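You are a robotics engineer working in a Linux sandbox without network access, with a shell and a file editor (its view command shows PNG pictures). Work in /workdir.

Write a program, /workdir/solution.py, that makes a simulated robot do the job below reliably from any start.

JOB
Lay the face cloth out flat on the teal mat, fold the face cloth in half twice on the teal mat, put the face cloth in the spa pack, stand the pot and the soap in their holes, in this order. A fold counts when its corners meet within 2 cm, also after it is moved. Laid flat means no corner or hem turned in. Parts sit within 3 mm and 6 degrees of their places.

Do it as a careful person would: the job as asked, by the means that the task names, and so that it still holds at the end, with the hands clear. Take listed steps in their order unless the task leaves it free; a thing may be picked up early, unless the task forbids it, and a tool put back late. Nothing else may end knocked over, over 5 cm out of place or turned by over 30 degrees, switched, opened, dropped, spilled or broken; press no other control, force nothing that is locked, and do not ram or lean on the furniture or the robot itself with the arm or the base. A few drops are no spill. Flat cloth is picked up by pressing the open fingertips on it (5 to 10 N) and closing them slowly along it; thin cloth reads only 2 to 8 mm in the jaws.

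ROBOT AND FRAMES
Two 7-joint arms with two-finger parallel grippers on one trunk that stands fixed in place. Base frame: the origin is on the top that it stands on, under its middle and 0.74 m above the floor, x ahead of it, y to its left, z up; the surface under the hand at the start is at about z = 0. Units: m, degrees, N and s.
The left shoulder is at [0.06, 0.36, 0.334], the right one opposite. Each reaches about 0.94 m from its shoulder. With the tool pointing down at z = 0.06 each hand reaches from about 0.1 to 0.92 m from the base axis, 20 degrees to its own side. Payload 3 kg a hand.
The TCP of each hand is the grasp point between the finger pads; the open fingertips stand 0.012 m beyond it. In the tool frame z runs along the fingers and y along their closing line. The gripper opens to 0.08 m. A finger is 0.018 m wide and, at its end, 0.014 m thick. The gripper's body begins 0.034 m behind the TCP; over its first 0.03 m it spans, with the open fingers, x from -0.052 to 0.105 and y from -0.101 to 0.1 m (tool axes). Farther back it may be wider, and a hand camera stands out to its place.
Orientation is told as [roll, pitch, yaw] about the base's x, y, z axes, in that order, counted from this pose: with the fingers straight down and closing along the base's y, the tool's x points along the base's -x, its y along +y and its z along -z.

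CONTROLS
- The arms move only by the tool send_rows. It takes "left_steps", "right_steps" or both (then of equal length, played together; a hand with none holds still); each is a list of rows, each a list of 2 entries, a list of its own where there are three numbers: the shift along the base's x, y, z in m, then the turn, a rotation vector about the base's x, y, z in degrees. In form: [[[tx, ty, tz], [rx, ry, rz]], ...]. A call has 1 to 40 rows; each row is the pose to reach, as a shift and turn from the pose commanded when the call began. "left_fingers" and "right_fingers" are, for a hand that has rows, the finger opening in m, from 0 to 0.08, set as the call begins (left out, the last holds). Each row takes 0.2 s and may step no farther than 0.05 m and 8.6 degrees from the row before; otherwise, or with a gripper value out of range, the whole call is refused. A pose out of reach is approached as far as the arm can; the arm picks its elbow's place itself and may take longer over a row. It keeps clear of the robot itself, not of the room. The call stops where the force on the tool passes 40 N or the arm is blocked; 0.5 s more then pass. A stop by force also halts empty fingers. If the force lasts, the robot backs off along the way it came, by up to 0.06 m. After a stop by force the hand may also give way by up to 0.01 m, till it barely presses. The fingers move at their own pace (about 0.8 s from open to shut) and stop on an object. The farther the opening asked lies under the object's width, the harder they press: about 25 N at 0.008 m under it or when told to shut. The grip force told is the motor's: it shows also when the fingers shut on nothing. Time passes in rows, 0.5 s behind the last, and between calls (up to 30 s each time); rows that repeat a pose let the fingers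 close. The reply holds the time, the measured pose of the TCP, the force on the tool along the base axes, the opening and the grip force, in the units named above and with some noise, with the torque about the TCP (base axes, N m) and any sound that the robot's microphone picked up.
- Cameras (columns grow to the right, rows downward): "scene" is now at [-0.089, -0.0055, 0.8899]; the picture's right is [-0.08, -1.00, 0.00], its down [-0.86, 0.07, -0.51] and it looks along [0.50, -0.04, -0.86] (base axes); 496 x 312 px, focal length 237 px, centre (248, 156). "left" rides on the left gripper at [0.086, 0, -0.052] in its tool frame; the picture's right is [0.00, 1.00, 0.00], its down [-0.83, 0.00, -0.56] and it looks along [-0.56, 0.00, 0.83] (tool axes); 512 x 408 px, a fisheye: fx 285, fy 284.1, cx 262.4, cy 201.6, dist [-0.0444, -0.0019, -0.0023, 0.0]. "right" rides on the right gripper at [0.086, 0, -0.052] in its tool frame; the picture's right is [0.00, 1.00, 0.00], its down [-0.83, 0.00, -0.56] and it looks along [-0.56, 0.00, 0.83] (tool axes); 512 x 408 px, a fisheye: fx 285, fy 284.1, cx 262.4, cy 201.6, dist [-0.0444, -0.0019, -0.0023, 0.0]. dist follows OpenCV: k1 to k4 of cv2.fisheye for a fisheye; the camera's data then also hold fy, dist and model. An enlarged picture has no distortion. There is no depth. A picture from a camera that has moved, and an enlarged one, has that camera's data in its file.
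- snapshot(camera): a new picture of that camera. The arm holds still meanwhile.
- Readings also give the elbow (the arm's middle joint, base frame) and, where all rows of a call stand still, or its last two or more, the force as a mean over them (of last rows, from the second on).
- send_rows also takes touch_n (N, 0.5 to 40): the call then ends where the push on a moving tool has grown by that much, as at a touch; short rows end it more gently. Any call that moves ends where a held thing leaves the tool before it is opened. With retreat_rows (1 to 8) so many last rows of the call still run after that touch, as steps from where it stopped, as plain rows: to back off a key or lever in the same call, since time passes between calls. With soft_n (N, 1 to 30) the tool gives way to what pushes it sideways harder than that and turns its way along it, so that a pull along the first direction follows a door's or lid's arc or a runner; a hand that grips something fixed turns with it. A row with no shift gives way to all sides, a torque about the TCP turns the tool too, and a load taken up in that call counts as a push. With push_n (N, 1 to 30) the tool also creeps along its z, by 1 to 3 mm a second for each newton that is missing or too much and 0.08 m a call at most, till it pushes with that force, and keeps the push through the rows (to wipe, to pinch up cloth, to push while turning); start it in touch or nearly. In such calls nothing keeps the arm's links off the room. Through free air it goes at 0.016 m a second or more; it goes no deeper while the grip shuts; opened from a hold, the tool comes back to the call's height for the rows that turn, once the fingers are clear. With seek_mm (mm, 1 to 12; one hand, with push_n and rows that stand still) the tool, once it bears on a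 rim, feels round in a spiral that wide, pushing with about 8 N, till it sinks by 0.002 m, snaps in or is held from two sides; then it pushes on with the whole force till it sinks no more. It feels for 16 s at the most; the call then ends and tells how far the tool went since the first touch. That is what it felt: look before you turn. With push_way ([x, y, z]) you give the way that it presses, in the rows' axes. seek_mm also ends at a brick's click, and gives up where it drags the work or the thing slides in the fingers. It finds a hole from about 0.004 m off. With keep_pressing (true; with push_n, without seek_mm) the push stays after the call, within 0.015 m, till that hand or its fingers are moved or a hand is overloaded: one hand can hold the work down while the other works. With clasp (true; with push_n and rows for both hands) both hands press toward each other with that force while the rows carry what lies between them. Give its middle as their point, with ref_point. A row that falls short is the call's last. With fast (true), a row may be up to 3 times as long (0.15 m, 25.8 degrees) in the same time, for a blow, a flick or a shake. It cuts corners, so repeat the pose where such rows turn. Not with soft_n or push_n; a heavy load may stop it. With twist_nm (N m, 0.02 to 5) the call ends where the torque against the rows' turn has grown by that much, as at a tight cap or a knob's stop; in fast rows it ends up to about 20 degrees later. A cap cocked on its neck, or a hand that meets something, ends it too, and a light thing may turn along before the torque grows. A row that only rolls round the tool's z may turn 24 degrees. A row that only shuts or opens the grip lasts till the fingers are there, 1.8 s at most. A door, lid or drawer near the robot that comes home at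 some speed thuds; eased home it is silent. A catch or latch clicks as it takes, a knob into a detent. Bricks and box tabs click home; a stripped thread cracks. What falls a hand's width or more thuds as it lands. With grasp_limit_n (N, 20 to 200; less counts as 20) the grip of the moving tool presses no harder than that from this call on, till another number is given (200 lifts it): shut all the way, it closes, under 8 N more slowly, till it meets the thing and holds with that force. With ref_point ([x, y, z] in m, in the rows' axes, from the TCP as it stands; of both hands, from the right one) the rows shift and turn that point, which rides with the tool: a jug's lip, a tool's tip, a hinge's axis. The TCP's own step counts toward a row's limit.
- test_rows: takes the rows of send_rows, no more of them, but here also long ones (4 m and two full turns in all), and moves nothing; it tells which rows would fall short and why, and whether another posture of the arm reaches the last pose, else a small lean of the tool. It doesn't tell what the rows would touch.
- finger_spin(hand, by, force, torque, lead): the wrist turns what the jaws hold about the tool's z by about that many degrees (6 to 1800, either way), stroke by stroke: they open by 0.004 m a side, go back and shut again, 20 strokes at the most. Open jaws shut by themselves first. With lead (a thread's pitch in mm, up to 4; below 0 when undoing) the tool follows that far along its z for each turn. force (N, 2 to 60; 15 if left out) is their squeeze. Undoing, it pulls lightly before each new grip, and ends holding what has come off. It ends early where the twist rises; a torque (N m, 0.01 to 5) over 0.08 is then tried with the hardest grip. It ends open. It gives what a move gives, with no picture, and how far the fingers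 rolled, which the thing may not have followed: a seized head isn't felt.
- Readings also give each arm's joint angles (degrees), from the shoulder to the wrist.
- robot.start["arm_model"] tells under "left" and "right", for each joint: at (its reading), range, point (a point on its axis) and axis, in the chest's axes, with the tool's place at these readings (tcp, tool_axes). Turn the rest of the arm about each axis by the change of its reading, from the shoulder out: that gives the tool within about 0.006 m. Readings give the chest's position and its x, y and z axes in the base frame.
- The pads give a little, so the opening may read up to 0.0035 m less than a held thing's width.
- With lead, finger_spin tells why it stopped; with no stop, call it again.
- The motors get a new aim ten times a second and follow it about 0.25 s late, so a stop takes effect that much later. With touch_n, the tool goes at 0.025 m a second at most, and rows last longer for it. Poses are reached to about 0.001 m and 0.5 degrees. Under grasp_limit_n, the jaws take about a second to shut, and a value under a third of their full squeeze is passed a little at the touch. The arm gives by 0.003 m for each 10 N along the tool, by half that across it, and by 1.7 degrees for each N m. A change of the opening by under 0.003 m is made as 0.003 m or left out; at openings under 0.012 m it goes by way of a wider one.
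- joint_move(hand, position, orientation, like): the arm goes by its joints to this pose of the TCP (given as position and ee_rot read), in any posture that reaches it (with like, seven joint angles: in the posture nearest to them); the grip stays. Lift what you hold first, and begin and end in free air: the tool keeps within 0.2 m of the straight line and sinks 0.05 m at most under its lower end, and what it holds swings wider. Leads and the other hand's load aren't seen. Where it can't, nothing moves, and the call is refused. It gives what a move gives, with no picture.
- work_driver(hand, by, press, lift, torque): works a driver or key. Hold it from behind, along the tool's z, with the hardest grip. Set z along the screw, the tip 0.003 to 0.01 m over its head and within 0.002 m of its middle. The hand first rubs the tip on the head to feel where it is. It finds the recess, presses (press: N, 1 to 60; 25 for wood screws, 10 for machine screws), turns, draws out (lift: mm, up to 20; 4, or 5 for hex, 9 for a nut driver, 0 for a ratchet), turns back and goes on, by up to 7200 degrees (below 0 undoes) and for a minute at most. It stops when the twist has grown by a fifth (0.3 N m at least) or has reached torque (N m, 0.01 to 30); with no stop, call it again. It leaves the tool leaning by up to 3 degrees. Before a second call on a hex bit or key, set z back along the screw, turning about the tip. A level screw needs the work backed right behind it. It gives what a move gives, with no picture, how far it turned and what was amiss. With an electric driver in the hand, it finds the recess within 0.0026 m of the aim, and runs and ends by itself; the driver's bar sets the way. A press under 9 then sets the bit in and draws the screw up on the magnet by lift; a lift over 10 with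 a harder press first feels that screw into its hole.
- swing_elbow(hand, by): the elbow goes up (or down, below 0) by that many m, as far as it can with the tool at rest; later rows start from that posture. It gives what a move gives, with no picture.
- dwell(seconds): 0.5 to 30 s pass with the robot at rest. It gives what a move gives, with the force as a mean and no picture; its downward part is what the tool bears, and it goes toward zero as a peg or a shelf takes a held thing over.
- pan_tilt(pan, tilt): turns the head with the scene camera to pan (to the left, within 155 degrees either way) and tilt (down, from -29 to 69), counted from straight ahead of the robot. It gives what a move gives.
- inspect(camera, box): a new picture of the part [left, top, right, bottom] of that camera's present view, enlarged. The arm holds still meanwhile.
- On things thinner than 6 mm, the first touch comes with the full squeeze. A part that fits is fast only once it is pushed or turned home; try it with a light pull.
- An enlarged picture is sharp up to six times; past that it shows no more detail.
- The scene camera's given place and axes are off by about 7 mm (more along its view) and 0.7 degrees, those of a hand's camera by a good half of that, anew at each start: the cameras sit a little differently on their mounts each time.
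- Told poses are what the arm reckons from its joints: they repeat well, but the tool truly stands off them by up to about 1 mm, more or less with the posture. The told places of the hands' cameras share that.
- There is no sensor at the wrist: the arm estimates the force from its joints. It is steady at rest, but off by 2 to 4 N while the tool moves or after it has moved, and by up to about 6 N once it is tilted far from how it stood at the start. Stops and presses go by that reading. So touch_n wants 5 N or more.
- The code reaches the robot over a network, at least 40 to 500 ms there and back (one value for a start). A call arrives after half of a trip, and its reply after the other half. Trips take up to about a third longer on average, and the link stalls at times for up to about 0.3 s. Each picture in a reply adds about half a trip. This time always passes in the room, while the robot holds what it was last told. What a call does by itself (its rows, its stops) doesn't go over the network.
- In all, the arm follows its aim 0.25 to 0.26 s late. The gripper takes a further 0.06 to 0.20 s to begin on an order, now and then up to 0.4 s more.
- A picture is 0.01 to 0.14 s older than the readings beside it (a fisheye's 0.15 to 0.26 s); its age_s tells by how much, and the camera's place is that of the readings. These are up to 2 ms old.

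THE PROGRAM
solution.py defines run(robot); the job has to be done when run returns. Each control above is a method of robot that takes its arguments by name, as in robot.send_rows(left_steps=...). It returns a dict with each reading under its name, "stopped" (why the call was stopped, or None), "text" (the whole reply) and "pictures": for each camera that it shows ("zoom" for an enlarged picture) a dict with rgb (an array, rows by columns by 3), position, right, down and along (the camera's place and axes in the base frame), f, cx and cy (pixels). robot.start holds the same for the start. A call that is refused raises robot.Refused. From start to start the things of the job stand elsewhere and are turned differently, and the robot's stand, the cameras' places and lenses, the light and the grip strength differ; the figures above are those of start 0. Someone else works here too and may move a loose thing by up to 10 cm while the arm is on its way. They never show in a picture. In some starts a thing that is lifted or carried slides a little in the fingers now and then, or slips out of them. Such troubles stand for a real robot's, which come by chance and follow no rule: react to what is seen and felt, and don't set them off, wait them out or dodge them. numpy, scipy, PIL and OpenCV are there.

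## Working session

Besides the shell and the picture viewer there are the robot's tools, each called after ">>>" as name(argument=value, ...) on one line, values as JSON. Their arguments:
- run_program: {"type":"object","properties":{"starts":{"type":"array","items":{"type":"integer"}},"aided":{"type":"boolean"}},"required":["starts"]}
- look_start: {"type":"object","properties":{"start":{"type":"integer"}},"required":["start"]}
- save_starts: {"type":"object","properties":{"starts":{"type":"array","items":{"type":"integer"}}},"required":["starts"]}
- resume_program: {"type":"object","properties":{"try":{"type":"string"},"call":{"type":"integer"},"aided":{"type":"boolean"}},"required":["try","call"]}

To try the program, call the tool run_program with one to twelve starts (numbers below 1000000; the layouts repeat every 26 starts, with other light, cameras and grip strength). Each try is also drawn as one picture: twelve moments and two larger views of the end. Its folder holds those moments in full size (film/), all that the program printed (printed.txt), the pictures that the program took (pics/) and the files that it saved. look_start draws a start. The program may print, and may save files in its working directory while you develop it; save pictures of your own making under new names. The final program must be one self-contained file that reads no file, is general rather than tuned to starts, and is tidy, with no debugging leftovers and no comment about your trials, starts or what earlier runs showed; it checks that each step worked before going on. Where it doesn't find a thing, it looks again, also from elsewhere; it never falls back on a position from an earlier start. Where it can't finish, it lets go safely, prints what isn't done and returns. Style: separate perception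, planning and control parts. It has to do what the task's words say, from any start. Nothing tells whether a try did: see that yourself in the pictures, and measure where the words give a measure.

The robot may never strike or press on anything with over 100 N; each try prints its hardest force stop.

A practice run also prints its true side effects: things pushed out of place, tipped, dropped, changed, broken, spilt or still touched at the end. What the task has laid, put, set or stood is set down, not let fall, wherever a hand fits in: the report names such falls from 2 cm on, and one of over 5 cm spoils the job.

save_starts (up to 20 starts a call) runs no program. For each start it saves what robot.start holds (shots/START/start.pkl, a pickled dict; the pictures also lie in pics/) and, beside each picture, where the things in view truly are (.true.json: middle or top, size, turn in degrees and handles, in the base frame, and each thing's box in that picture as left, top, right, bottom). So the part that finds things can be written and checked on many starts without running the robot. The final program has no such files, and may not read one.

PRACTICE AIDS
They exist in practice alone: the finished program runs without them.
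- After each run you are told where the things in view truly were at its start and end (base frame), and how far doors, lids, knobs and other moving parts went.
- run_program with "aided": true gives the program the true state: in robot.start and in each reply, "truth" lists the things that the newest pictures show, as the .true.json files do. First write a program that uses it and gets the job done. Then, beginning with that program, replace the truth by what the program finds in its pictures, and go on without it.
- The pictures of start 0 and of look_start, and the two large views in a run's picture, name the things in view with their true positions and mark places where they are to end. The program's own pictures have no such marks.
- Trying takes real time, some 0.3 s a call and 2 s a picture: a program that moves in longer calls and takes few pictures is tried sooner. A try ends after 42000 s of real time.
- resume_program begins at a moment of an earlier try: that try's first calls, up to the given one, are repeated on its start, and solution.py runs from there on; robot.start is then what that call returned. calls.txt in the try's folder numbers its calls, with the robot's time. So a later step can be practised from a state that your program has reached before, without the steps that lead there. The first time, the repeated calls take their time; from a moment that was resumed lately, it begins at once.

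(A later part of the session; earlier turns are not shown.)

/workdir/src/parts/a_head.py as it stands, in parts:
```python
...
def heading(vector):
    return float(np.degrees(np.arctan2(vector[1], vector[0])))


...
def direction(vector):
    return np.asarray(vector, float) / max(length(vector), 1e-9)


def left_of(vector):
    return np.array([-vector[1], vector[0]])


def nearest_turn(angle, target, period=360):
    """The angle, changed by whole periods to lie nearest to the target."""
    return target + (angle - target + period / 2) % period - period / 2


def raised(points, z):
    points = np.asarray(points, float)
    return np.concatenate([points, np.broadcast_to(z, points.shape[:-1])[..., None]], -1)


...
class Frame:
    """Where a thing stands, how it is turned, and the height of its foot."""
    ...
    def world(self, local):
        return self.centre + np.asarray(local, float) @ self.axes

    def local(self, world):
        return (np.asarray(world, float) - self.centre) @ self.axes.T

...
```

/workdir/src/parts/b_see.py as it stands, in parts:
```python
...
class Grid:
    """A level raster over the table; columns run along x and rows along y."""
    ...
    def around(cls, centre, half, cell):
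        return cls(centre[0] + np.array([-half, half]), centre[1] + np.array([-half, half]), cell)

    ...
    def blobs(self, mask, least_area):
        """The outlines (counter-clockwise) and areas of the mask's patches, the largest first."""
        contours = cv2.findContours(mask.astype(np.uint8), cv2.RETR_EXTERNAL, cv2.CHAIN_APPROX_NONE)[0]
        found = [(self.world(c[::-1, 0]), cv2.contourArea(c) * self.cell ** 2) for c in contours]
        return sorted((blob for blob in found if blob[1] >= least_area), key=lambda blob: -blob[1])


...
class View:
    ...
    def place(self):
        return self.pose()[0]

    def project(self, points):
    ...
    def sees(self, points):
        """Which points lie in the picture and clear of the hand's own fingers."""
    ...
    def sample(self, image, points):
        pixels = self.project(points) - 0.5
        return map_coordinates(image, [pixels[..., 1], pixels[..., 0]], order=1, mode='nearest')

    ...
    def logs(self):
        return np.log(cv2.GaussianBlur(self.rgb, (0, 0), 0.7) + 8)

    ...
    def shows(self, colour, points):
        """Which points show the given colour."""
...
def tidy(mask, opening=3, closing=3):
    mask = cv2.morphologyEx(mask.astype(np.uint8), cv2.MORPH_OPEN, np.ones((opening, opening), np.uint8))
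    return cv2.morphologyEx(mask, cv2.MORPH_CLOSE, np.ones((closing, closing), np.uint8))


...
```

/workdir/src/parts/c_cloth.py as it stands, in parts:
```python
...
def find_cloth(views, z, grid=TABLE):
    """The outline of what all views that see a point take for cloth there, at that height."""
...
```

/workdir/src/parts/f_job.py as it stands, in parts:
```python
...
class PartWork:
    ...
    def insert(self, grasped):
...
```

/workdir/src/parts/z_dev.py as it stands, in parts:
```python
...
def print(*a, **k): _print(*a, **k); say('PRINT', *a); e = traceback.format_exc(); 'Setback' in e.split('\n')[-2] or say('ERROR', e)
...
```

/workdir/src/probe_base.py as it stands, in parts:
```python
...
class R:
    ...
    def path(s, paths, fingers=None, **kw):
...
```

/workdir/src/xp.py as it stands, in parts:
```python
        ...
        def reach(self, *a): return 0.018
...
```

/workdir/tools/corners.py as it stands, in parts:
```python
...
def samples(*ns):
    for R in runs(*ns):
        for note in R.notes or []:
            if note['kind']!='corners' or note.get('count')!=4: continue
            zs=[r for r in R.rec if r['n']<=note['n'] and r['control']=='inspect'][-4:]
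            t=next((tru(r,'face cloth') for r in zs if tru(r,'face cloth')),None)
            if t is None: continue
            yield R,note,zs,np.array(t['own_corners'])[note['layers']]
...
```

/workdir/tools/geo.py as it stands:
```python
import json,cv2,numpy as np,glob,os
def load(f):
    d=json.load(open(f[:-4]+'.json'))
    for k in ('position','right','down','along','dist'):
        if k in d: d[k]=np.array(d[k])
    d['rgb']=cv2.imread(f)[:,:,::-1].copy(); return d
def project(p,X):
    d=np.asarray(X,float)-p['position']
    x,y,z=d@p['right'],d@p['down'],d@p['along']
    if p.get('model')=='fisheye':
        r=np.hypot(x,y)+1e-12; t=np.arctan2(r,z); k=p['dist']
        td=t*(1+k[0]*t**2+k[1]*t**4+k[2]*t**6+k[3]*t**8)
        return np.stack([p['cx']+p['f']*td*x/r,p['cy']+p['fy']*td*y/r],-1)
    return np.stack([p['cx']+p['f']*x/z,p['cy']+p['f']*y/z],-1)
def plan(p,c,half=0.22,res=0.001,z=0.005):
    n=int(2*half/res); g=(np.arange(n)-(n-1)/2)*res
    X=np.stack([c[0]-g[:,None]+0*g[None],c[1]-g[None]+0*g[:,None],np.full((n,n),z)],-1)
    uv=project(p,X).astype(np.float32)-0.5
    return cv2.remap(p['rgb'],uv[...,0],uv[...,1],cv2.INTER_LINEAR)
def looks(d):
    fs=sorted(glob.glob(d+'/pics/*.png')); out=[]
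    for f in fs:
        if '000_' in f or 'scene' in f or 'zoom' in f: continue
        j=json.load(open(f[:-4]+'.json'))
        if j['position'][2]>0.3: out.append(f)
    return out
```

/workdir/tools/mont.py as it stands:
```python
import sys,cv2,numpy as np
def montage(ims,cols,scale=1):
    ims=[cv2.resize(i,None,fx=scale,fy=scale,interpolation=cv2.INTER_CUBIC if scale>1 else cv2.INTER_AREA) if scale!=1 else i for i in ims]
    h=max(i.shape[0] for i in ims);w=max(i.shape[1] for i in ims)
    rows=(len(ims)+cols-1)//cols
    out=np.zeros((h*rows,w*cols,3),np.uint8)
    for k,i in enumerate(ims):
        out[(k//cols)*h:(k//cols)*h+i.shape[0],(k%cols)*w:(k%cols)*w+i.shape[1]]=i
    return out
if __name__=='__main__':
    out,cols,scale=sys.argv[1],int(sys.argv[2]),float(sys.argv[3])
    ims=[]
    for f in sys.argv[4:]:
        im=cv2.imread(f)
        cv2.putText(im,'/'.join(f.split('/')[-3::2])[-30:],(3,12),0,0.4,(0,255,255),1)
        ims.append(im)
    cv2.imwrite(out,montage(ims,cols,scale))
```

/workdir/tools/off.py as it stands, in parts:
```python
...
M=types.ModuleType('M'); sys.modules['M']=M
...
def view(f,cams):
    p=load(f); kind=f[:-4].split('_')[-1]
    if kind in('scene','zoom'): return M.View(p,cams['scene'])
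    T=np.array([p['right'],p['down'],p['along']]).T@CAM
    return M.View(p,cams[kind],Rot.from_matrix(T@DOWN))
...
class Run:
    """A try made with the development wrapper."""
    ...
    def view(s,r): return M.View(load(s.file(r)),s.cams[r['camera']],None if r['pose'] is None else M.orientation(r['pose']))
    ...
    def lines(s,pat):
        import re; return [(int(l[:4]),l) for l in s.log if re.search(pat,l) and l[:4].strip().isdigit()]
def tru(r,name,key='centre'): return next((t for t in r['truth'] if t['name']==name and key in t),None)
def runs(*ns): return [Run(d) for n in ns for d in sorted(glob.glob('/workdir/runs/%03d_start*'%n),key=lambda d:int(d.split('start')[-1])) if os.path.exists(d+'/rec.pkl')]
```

```bash
cd /workdir && for d in runs/035_*; do grep -E "HNG|LAY ready|LAY stowed|VAR stow" $d/log.txt | cut -c13-150; done; echo; grep -n -A22 "^def stowing" src/parts31/d_plan.py src/parts35/d_plan.py | cut -d- -f3- | cut -c1-170; grep -n -B1 -A14 "def x_stow\|def stow" src/x31.py src/parts31/f_job.py | cut -c1-200 | head -60
```

```text
LAY ready   top 35 at [70, 70] x [-10, 0, 0, 4] u [-4, 0, -2, -8] z [3, 4, 14, 33] S 14
VAR stow along 45 slew 0
HNG pinched w 15.6 x [23, 35, 37, 30] u [72, 77, 83, 60] z [-23, -22, -16, 14]
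HNG hung    w 14.6 x [34, 44, 44, 43] u [-23, -9, -4, 31] z [-93, -92, -95, -72]
HNG rim     w 14.6 x [40, 52, 51, 47] u [24, 32, 41, 39] z [-74, -81, -83, -64]
HNG drawn   w 14.6 x [42, 56, 57, 53] u [61, 60, 71, 54] z [-28, -28, -21, -4]
LAY stowed  top 45 at [80, 56] x [-14, 0, -4, -5] u [-2, 0, 12, -4] z [7, 7, 13, 25] S 17
LAY ready   top 60 at [68, 68] x [-8, 0, 2, 6] u [-7, 0, 3, -69] z [3, 6, 45, 27] S 72
LAY ready   top 38 at [75, 80] x [-11, 0, 1, -6] u [-12, 0, 1, -10] z [3, 4, 16, 22] S 18
VAR stow along 35 slew 0
HNG pinched w 16.6 x [31, 43, 45, 37] u [73, 84, 84, 70] z [-20, -20, -4, 0]
HNG hung    w 14.4 x [38, 53, 54, 54] u [-11, -11, 9, 20] z [-106, -101, -95, -68]
HNG rim     w 14.4 x [44, 58, 58, 55] u [27, 29, 40, 34] z [-97, -95, -84, -63]
HNG drawn   w 14.4 x [50, 68, 68, 61] u [70, 69, 69, 53] z [-28, -28, -18, -12]
LAY stowed  top 45 at [75, 72] x [-18, 0, -1, -1] u [-4, 0, 0, -17] z [7, 7, 17, 23] S 21
LAY ready   top 34 at [72, 74] x [-7, 0, 3, 4] u [-13, 0, 1, -8] z [3, 5, 13, 19] S 17
VAR stow along 45 slew 25
HNG pinched w 20.8 x [22, 30, 35, 36] u [75, 86, 85, 73] z [-20, -18, -6, -2]
HNG hung    w 14.6 x [34, 49, 48, 45] u [-14, -1, 15, 23] z [-106, -99, -93, -73]
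HNG rim     w 14.6 x [34, 50, 49, 45] u [25, 29, 38, 38] z [-104, -96, -86, -68]
HNG drawn   w 14.3 x [46, 63, 62, 56] u [75, 72, 70, 57] z [-26, -26, -16, -10]
LAY stowed  top 41 at [77, 69] x [-16, 0, -1, -1] u [-2, 0, -2, -17] z [7, 7, 17, 22] S 22
LAY ready   top 32 at [74, 78] x [-2, 0, 0, -4] u [-11, 0, 0, -11] z [3, 6, 15, 21] S 12
VAR stow along 35 slew 0
HNG pinched w 21.8 x [39, 42, 43, 38] u [74, 84, 84, 70] z [-20, -17, -7, -2]
HNG hung    w 14.6 x [54, 63, 59, 55] u [-15, -8, 4, 14] z [-106, -97, -92, -70]
HNG rim     w 14.6 x [57, 65, 61, 56] u [28, 31, 37, 35] z [-99, -91, -84, -65]
HNG drawn   w 14.3 x [63, 75, 65, 61] u [70, 65, 72, 58] z [-25, -25, -13, -9]
LAY stowed  top 43 at [83, 68] x [-12, 0, -11, -10] u [1, 0, 2, -14] z [8, 9, 21, 25] S 18
LAY ready   top 50 at [72, 66] x [-11, 0, -3, 3] u [-6, 0, 0, -61] z [3, 5, 48, 31] S 62
LAY ready   top 33 at [76, 71] x [-8, 0, -2, -5] u [-10, 0, 7, -5] z [3, 6, 17, 21] S 18
VAR stow along 45 slew 0
HNG pinched w 15.7 x [26, 36, 35, 32] u [70, 77, 83, 67] z [-21, -18, -7, -3]
HNG hung    w 14.6 x [30, 47, 45, 48] u [-17, -10, 1, 14] z [-96, -92, -94, -69]
HNG rim     w 14.6 x [34, 49, 48, 48] u [23, 27, 39, 32] z [-86, -89, -86, -66]
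HNG drawn   w 14.3 x [45, 61, 59, 52] u [63, 62, 71, 59] z [-28, -28, -16, -12]
LAY stowed  top 45 at [81, 60] x [-15, 0, -6, -9] u [-5, 0, 8, -6] z [7, 7, 19, 23] S 16
LAY ready   top 49 at [70, 77] x [-4, 0, 3, 0] u [-14, 0, -3, -13] z [3, 5, 36, 37] S 14
VAR stow along 45 slew 25
HNG pinched w 14.3 x [29, 36, 39, 35] u [69, 81, 85, 65] z [-20, -19, -10, -2]
HNG hung    w 13.3 x [37, 51, 50, 44] u [3, 3, 14, 21] z [-106, -100, -93, -73]
HNG rim     w 13.3 x [38, 54, 54, 47] u [30, 30, 37, 34] z [-100, -94, -86, -68]
HNG drawn   w 13.3 x [49, 68, 68, 57] u [69, 64, 63, 54] z [-27, -27, -18, -10]
LAY stowed  top 46 at [77, 69] x [-20, 0, -1, -7] u [-3, 0, -1, -16] z [7, 7, 16, 24] S 21

src/parts31/d_plan.py:238:def stowing(square, side, pack, along, inset, slew):
    """Take all layers beside the second crease, which is on that side, and draw them in over the pack's far wall."""
    frame, crease = square.frame, square.extent(1, side, 0)
    start, yaw = frame.world((along, side * (crease - inset))), frame.yaw - 90 * (1 + side)
    peeled = start - frame.axes[1] * side * 0.06
    bay = Frame(pack.world(BAY), nearest_turn(pack.yaw, 0, 90))
    more = 0.042 - inset
    stations = ((0.138, 1, 0.175), (0.138, 1, 0.125 + more + along * 0.3), (0.09, 1, 0.108 + more / 2), (0.045, 1, 0.083),
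                (-more / 2, 0.4, 0.058 - min(more, 0) * 0.7), (inset - 0.066 + min(more, 0) * 0.5, 0, 0.043 - min(more, 0) * 0.7),
                (inset - 0.066, 0, 0.033), (inset - 0.078, 0, 0.033))
    over, *draw, release = [pose(bay.world((x, side * (along * 0.5 + slew * share))), z, bay.yaw - 90) for x, share, z in stations]
    grip, *carry = solo('left', pose(start, 0, yaw), pose(start + (peeled - start) / 6, 0.06, yaw), pose(peeled, 0.12, yaw),
                        pose(peeled, 0.175, yaw), over)
    return grip, carry, solo('left', *draw), release[:2] - draw[-1][:2], bay.yaw + side * 90


# ---- the pot and the soap ----

def seating_yaw(pack, part):
    return natural_yaw('left', pack.world(part.hole), pack.yaw + part.jaw_line - 90, 180)


def grasping_yaws(hand, part, frame, obstacles, opening, liked):

src/parts35/d_plan.py:251:def stowing(square, side, pack, along, inset, slew):
    """Take all layers beside the second crease, which is on that side, and draw them in over the pack's far wall."""
    frame, crease = square.frame, square.extent(1, side, 0)
    start, yaw = frame.world((along, side * (crease - inset))), frame.yaw - 90 * (1 + side)
    peeled = start - frame.axes[1] * side * 0.06
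    bay = Frame(pack.world(BAY), nearest_turn(pack.yaw, 0, 90))
    more = 0.042 - inset
    stations = ((0.138, 1, 0.175), (0.138, 1, 0.125 + more + along * 0.3), (0.09, 1, 0.108 + more / 2), (0.045, 1, 0.083),
                (-more / 2, 0.4, 0.058 - min(more, 0) * 0.7), (inset - 0.066 + min(more, 0) * 0.5, 0, 0.043 - min(more, 0) * 0.7),
                (inset - 0.066, 0, 0.033), (inset - 0.078, 0, 0.033))
    over, *draw, release = [pose(bay.world((x, side * (along * 0.5 + slew * share))), z, bay.yaw - 90) for x, share, z in stations]
    grip, *carry = solo('left', pose(start, 0, yaw), pose(start + (peeled - start) / 6, 0.06, yaw), pose(peeled, 0.12, yaw),
                        pose(peeled, 0.175, yaw), over)
    return grip, carry, solo('left', *draw), release[:2] - draw[-1][:2], bay.yaw + side * 90


# ---- the pot and the soap ----

def seating_yaw(pack, part):
    return natural_yaw('left', pack.world(part.hole), pack.yaw + part.jaw_line - 90, 180)


def grasping_yaws(hand, part, frame, obstacles, opening, liked):
src/parts31/f_job.py-226-
src/parts31/f_job.py:227:    def stow(self, square, side, along, inset, slew):
src/parts31/f_job.py-228-        grip, carry, draw, release, yaw = stowing(square, side, self.pack, along, inset, slew)
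src/parts31/f_job.py-229-        self.arms.pinch(grip, 0.08, 12, least=0.012)
src/parts31/f_job.py-230-        self.arms.carry(carry, 0.035)
src/parts31/f_job.py-231-        self.arms.move(draw, 0.015)
src/parts31/f_job.py-232-        self.arms.unpinch('left', 0.06, release)
src/parts31/f_job.py-233-        return self.lookout.stack(self.pack.world(BAY), yaw, 5)
src/parts31/f_job.py-234-
src/parts31/f_job.py-235-    def carry_out(self):
src/parts31/f_job.py-236-        """Flatten, fold, fold and stow; whatever comes out badly sends the cloth back to the first step."""
src/parts31/f_job.py-237-        for turn in range(self.ROUNDS):
src/parts31/f_job.py-238-            flat = self.flatten(self.lookout.cloth(self.site)[0] if turn else None)
src/parts31/f_job.py-239-            try:
src/parts31/f_job.py-240-                strip = self.fold_once(*flat)
src/parts31/f_job.py-241-                check_strip(strip)
```

```bash
cd /workdir && cat tools/corners.py && cat > /tmp/a.py <<'E'
import sys; sys.path.insert(0,'/workdir/tools')
from off import *
rows=[]
for name,n in (('037_start189',367),('037_start185',538),('037_start187',309),('037_start190',148),('037_start194',149)):
    R=Run(name); zs=[r for r in R.rec if r['control']=='inspect' and r['n']<=n][-4:]
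    rows.append(np.hstack([cv2.resize(cv2.imread(r['file']),(320,256)) for r in zs]))
    print(cv2.imread(zs[0]['file']).shape)
cv2.imwrite('view/m.png',np.vstack(rows))
E
python3 /tmp/a.py
```

```text
"""corners.py RUN START,START [mat|pack]: the corner zooms, one row a stack, with the true corners."""
import sys; sys.path.insert(0,'/workdir/tools')
from off import *
def samples(*ns):
    for R in runs(*ns):
        for note in R.notes or []:
            if note['kind']!='corners' or note.get('count')!=4: continue
            zs=[r for r in R.rec if r['n']<=note['n'] and r['control']=='inspect'][-4:]
            t=next((tru(r,'face cloth') for r in zs if tru(r,'face cloth')),None)
            if t is None: continue
            yield R,note,zs,np.array(t['own_corners'])[note['layers']]
if __name__=='__main__':
    want=[int(s) for s in sys.argv[2].split(',')]; rows=[]
    for R,note,zs,q in samples(int(sys.argv[1])):
        if R.start not in want or (len(sys.argv)>3 and (note['top']>0.025)!=(sys.argv[3]=='pack')): continue
        for r in zs:
            v=R.view(r); im=np.asarray(v.picture['rgb'],np.uint8)[...,::-1]; im=np.clip((im.astype(float)-20)*1.25,0,255).astype(np.uint8)
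            for i,p in enumerate(v.project(q)): cv2.circle(im,tuple(int(x) for x in p),3,[(255,0,0),(0,255,0),(0,255,255),(255,255,255)][i],-1)
            cv2.putText(im,'%d %s'%(R.start,im.shape[:2]),(3,20),0,0.6,(0,255,255),2); s=400/max(im.shape[:2]); rows.append(cv2.resize(im,None,fx=s,fy=s,interpolation=cv2.INTER_AREA))
    cv2.imwrite('/workdir/view/m.png',montage(rows,4))
(512, 512, 3)
(512, 512, 3)
(512, 512, 3)
(512, 512, 3)
(512, 512, 3)
```

View /workdir/view/m.png

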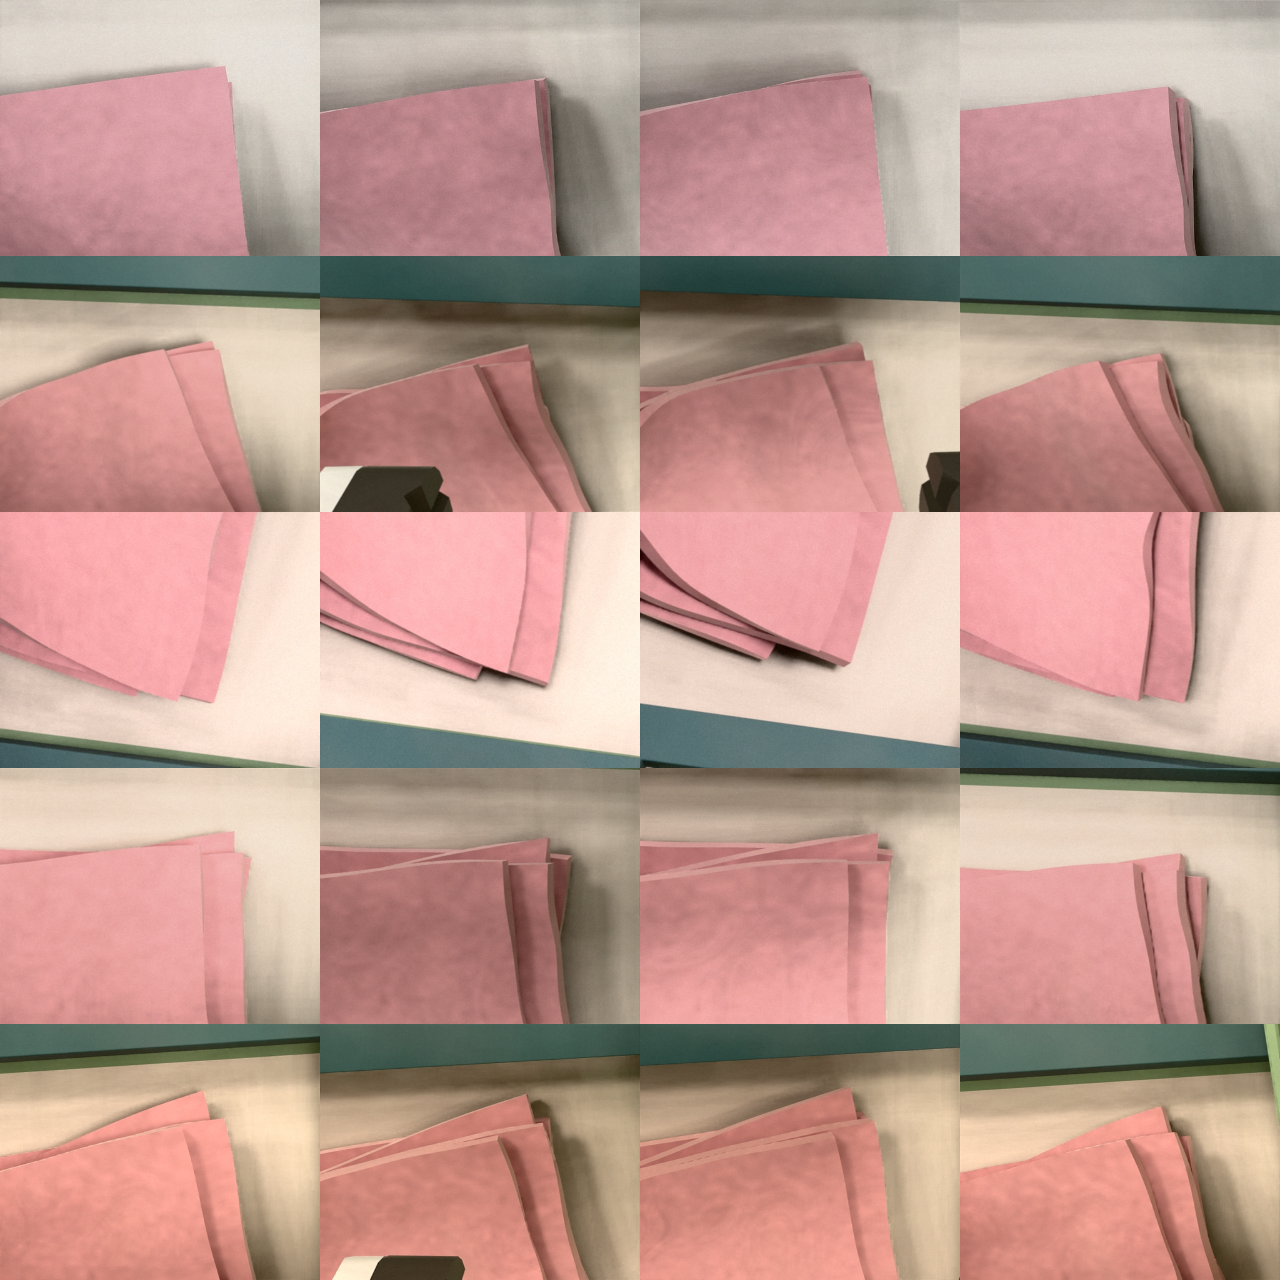

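```bash
cd /workdir && cat > tools/flats.py <<'E'
import sys; sys.path.insert(0,'/workdir/tools')
from off import *
def flats(*ns):
    for R in runs(*ns):
        for n,l in R.lines(r'cloth area .* flat TRUE'):
            rs=[r for r in R.rec if n-1<=r['n']<=n and r['camera'] in('left','right')]
            if len(rs)!=2: continue
            t=next((tru(r,'face cloth') for r in rs if tru(r,'face cloth')),None)
            if t: yield R,n,[R.view(r) for r in rs],np.array(t['own_corners'])
def own_texture(views,c,N=150):
    a,b=np.meshgrid(np.linspace(0.04,0.96,N),np.linspace(0.04,0.96,N)); a=a[...,None]; b=b[...,None]
    P=c[0]*(1-a)*(1-b)+c[1]*a*(1-b)+c[2]*a*b+c[3]*(1-a)*b; P[...,2]=0.005
    out=[]
    for v in views:
        g=v.sample(v.logs[...,1],P); g=cv2.GaussianBlur(g,(0,0),1.0)-cv2.GaussianBlur(g,(0,0),6); out.append(g*v.sees(P))
    return np.mean(out,0)
if __name__=='__main__':
    ims=[];bows=[];ang=[]
    for R,n,views,c in flats(32,34,35,37):
        up=np.cross(c[1]-c[0],c[3]-c[0])[2]>0
        o=M.find_cloth(views,0.005,M.Grid.around(c[:,:2].mean(0),0.26,0.001))
        row=[]
        for i in range(4):
            p,q=c[i,:2],c[(i+1)%4,:2]; d=M.direction(q-p); out=M.left_of(d)*(-1 if up else 1)
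            row.append([o.reach(p+(q-p)*s,out,0.004) for s in np.linspace(0.06,0.94,12)])
        bows.append((up,np.array(row)*1000))
        if len(ims)<24:
            im=np.clip(128+own_texture(views,c)*4000,0,255).astype(np.uint8); im=cv2.cvtColor(cv2.resize(im,(210,210)),cv2.COLOR_GRAY2BGR); cv2.putText(im,'%d %s'%(R.start,'UD'[not up]),(3,15),0,0.5,(0,0,255),2); ims.append(im)
    cv2.imwrite('/workdir/view/m.png',montage(ims,6))
    np.set_printoptions(precision=1,suppress=True,linewidth=200)
    for u in(True,False):
        B=np.array([b for up,b in bows if up==u]); print(u,len(B)); print(B.mean(0)); print(B.std(0))
E
python3 tools/flats.py
```

```text
True 52
[[-0.5 -4.3 -7.9 -9.8 -9.1 -8.2 -7.5 -7.4 -7.7 -6.2 -3.2 -0.6]
 [-0.4 -1.1 -0.6  1.   3.2  5.4  6.1  5.   2.7  0.9  0.1  0. ]
 [ 0.9  0.8  1.2  3.2  6.3  9.4 10.3  8.8  5.8  3.4  2.5  1.4]
 [-1.7 -5.2 -7.3 -7.7 -6.7 -4.9 -3.9 -3.7 -4.5 -4.8 -3.9 -1.7]]
[[1.5 1.6 1.9 2.  2.2 2.5 2.5 2.3 2.1 1.7 1.5 1.4]
 [1.  1.6 1.8 2.2 2.2 2.1 1.9 1.8 1.8 1.6 1.5 1.1]
 [1.  1.4 1.8 2.2 2.4 2.6 2.7 2.5 2.3 1.8 1.6 1.4]
 [1.  1.6 1.9 2.1 2.1 2.2 1.9 1.9 1.6 1.8 1.7 1.4]]
False 11
[[-0.4 -3.9 -7.5 -9.3 -8.9 -7.5 -7.  -7.7 -7.6 -6.3 -3.4 -0.8]
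 [-0.2 -0.8 -0.8  0.9  3.3  5.9  6.7  6.   3.8  1.8  0.3  0.9]
 [ 0.7  0.7  0.8  2.4  5.6  8.3  9.3  7.7  5.   3.   2.2  1.7]
 [-1.8 -4.3 -6.5 -6.9 -5.7 -4.4 -3.3 -3.3 -3.6 -3.9 -2.7 -1. ]]
[[1.8 2.1 2.2 2.5 2.7 2.8 2.9 2.9 2.7 2.2 2.  1.4]
 [1.5 1.7 2.2 2.4 2.8 2.9 2.8 2.4 1.8 1.7 1.6 0.9]
 [0.9 1.  1.6 2.1 2.7 3.  2.9 2.6 2.1 1.8 1.3 1.2]
 [0.8 1.3 1.6 1.9 1.8 1.9 1.6 1.3 1.6 1.4 1.8 1.4]]
```

View /workdir/view/m.png

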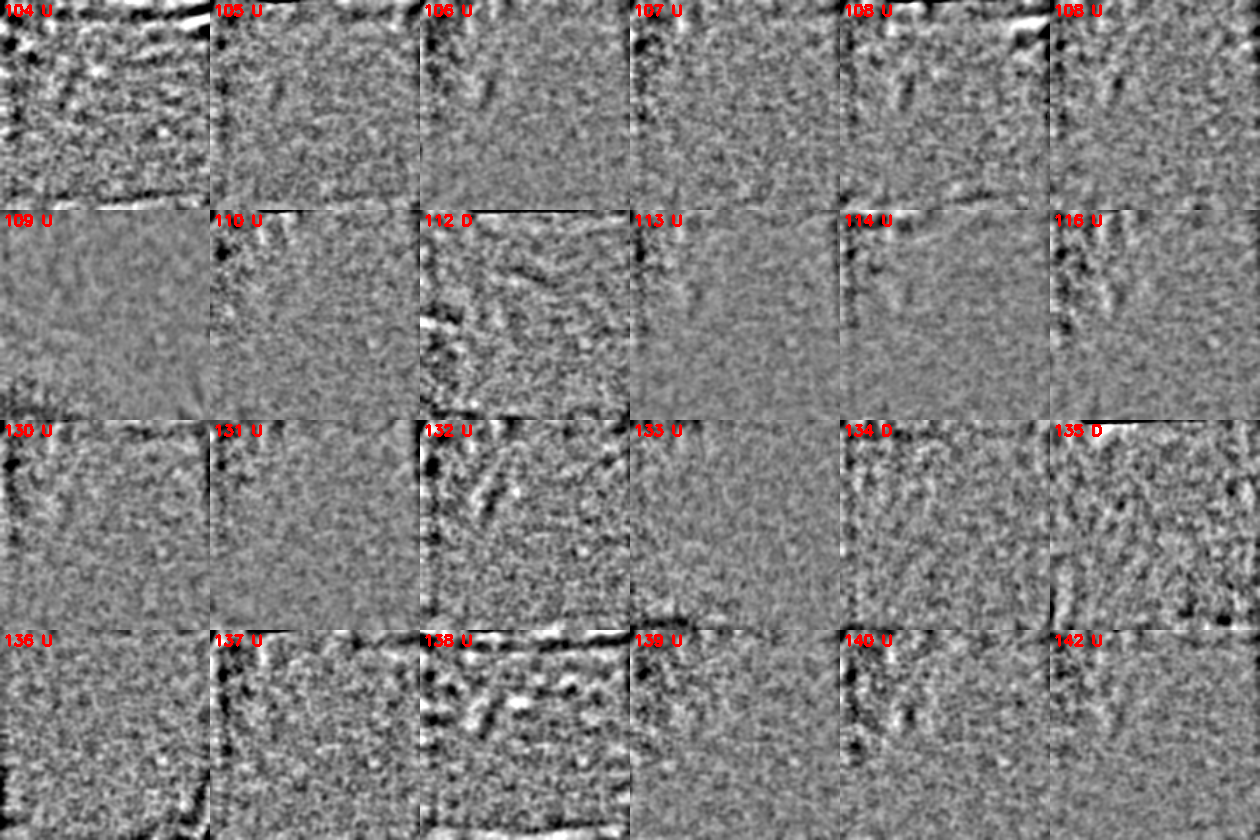

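```bash
cd /workdir && cat > tools/sil.py <<'E'
import sys,itertools; sys.path.insert(0,'/workdir/tools')
from off import *
from corners import samples
def setup(note):
    side=note['hands']['left']; tip=note['tips']['left']; floor=note['top']-0.023
    return side,M.Frame(np.array(tip),note['yaw']),floor
G=M.Grid((-0.05,0.025),(-0.05,0.025),0.0002)
def sil_corners(view,fr,side,z):
    P=M.raised(fr.world(G.xy*(1,side)),z); seen=view.sees(P)
    mask=M.tidy(view.shows('pink',P),3,3)
    b=G.blobs(mask,0.02**2)
    if not b: return mask,[]
    poly=cv2.approxPolyDP(np.float32(b[0][0]*1000),0.45,True)[:,0]/1000
    out=[]
    for a,p,c in zip(np.roll(poly,1,0),poly,np.roll(poly,-1,0)):
        turn=M.nearest_turn(M.heading(c-p)-M.heading(p-a),0)
        if turn>45 and p.min()>-0.04 and p.max()<0.023 and abs(M.nearest_turn(M.heading(M.direction(p-a)-M.direction(c-p)),45)-45)<50: out.append(p)
    return mask,out
if __name__=='__main__':
    rows=[]
    for R,note,zs,q in samples(*map(int,sys.argv[1].split(','))):
        if note['top']<0.025: continue
        side,fr,floor=setup(note); row=[]
        for r in zs:
            v=R.view(r); mask,cs=sil_corners(v,fr,side,floor)
            P=M.raised(fr.world(G.xy*(1,side)),floor); uv=v.project(P).astype(np.float32)-0.5
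            im=cv2.remap(np.asarray(v.picture['rgb'],np.uint8),uv[...,0],uv[...,1],cv2.INTER_LINEAR)[...,::-1].copy()
            cv2.drawContours(im,cv2.findContours(mask,cv2.RETR_EXTERNAL,cv2.CHAIN_APPROX_NONE)[0],-1,(0,255,0),1)
            px=lambda p:tuple(int(k) for k in (p-G.xy[0,0])/G.cell)
            for p in cs: cv2.circle(im,px(p),7,(0,0,255),2)
            for i,p in enumerate(q):
                p=p-(0,0,0.003); h=v.place+(p-v.place)*(floor-v.place[2])/(p[2]-v.place[2])
                cv2.circle(im,px(fr.local(h[:2])*(1,side)),3,[(255,0,0),(0,160,0),(0,255,255),(255,255,255)][i],-1)
            cv2.putText(im,str(R.start),(3,20),0,0.7,(0,0,0),2); row.append(cv2.resize(im[60:,60:],(240,240),interpolation=cv2.INTER_AREA))
        rows+=row
    k=int(sys.argv[2]); cv2.imwrite('/workdir/view/m.png',montage(rows[k*56:k*56+56],8)); print(len(rows)//4)
E
python3 tools/sil.py 37 0
```

```text
14
```

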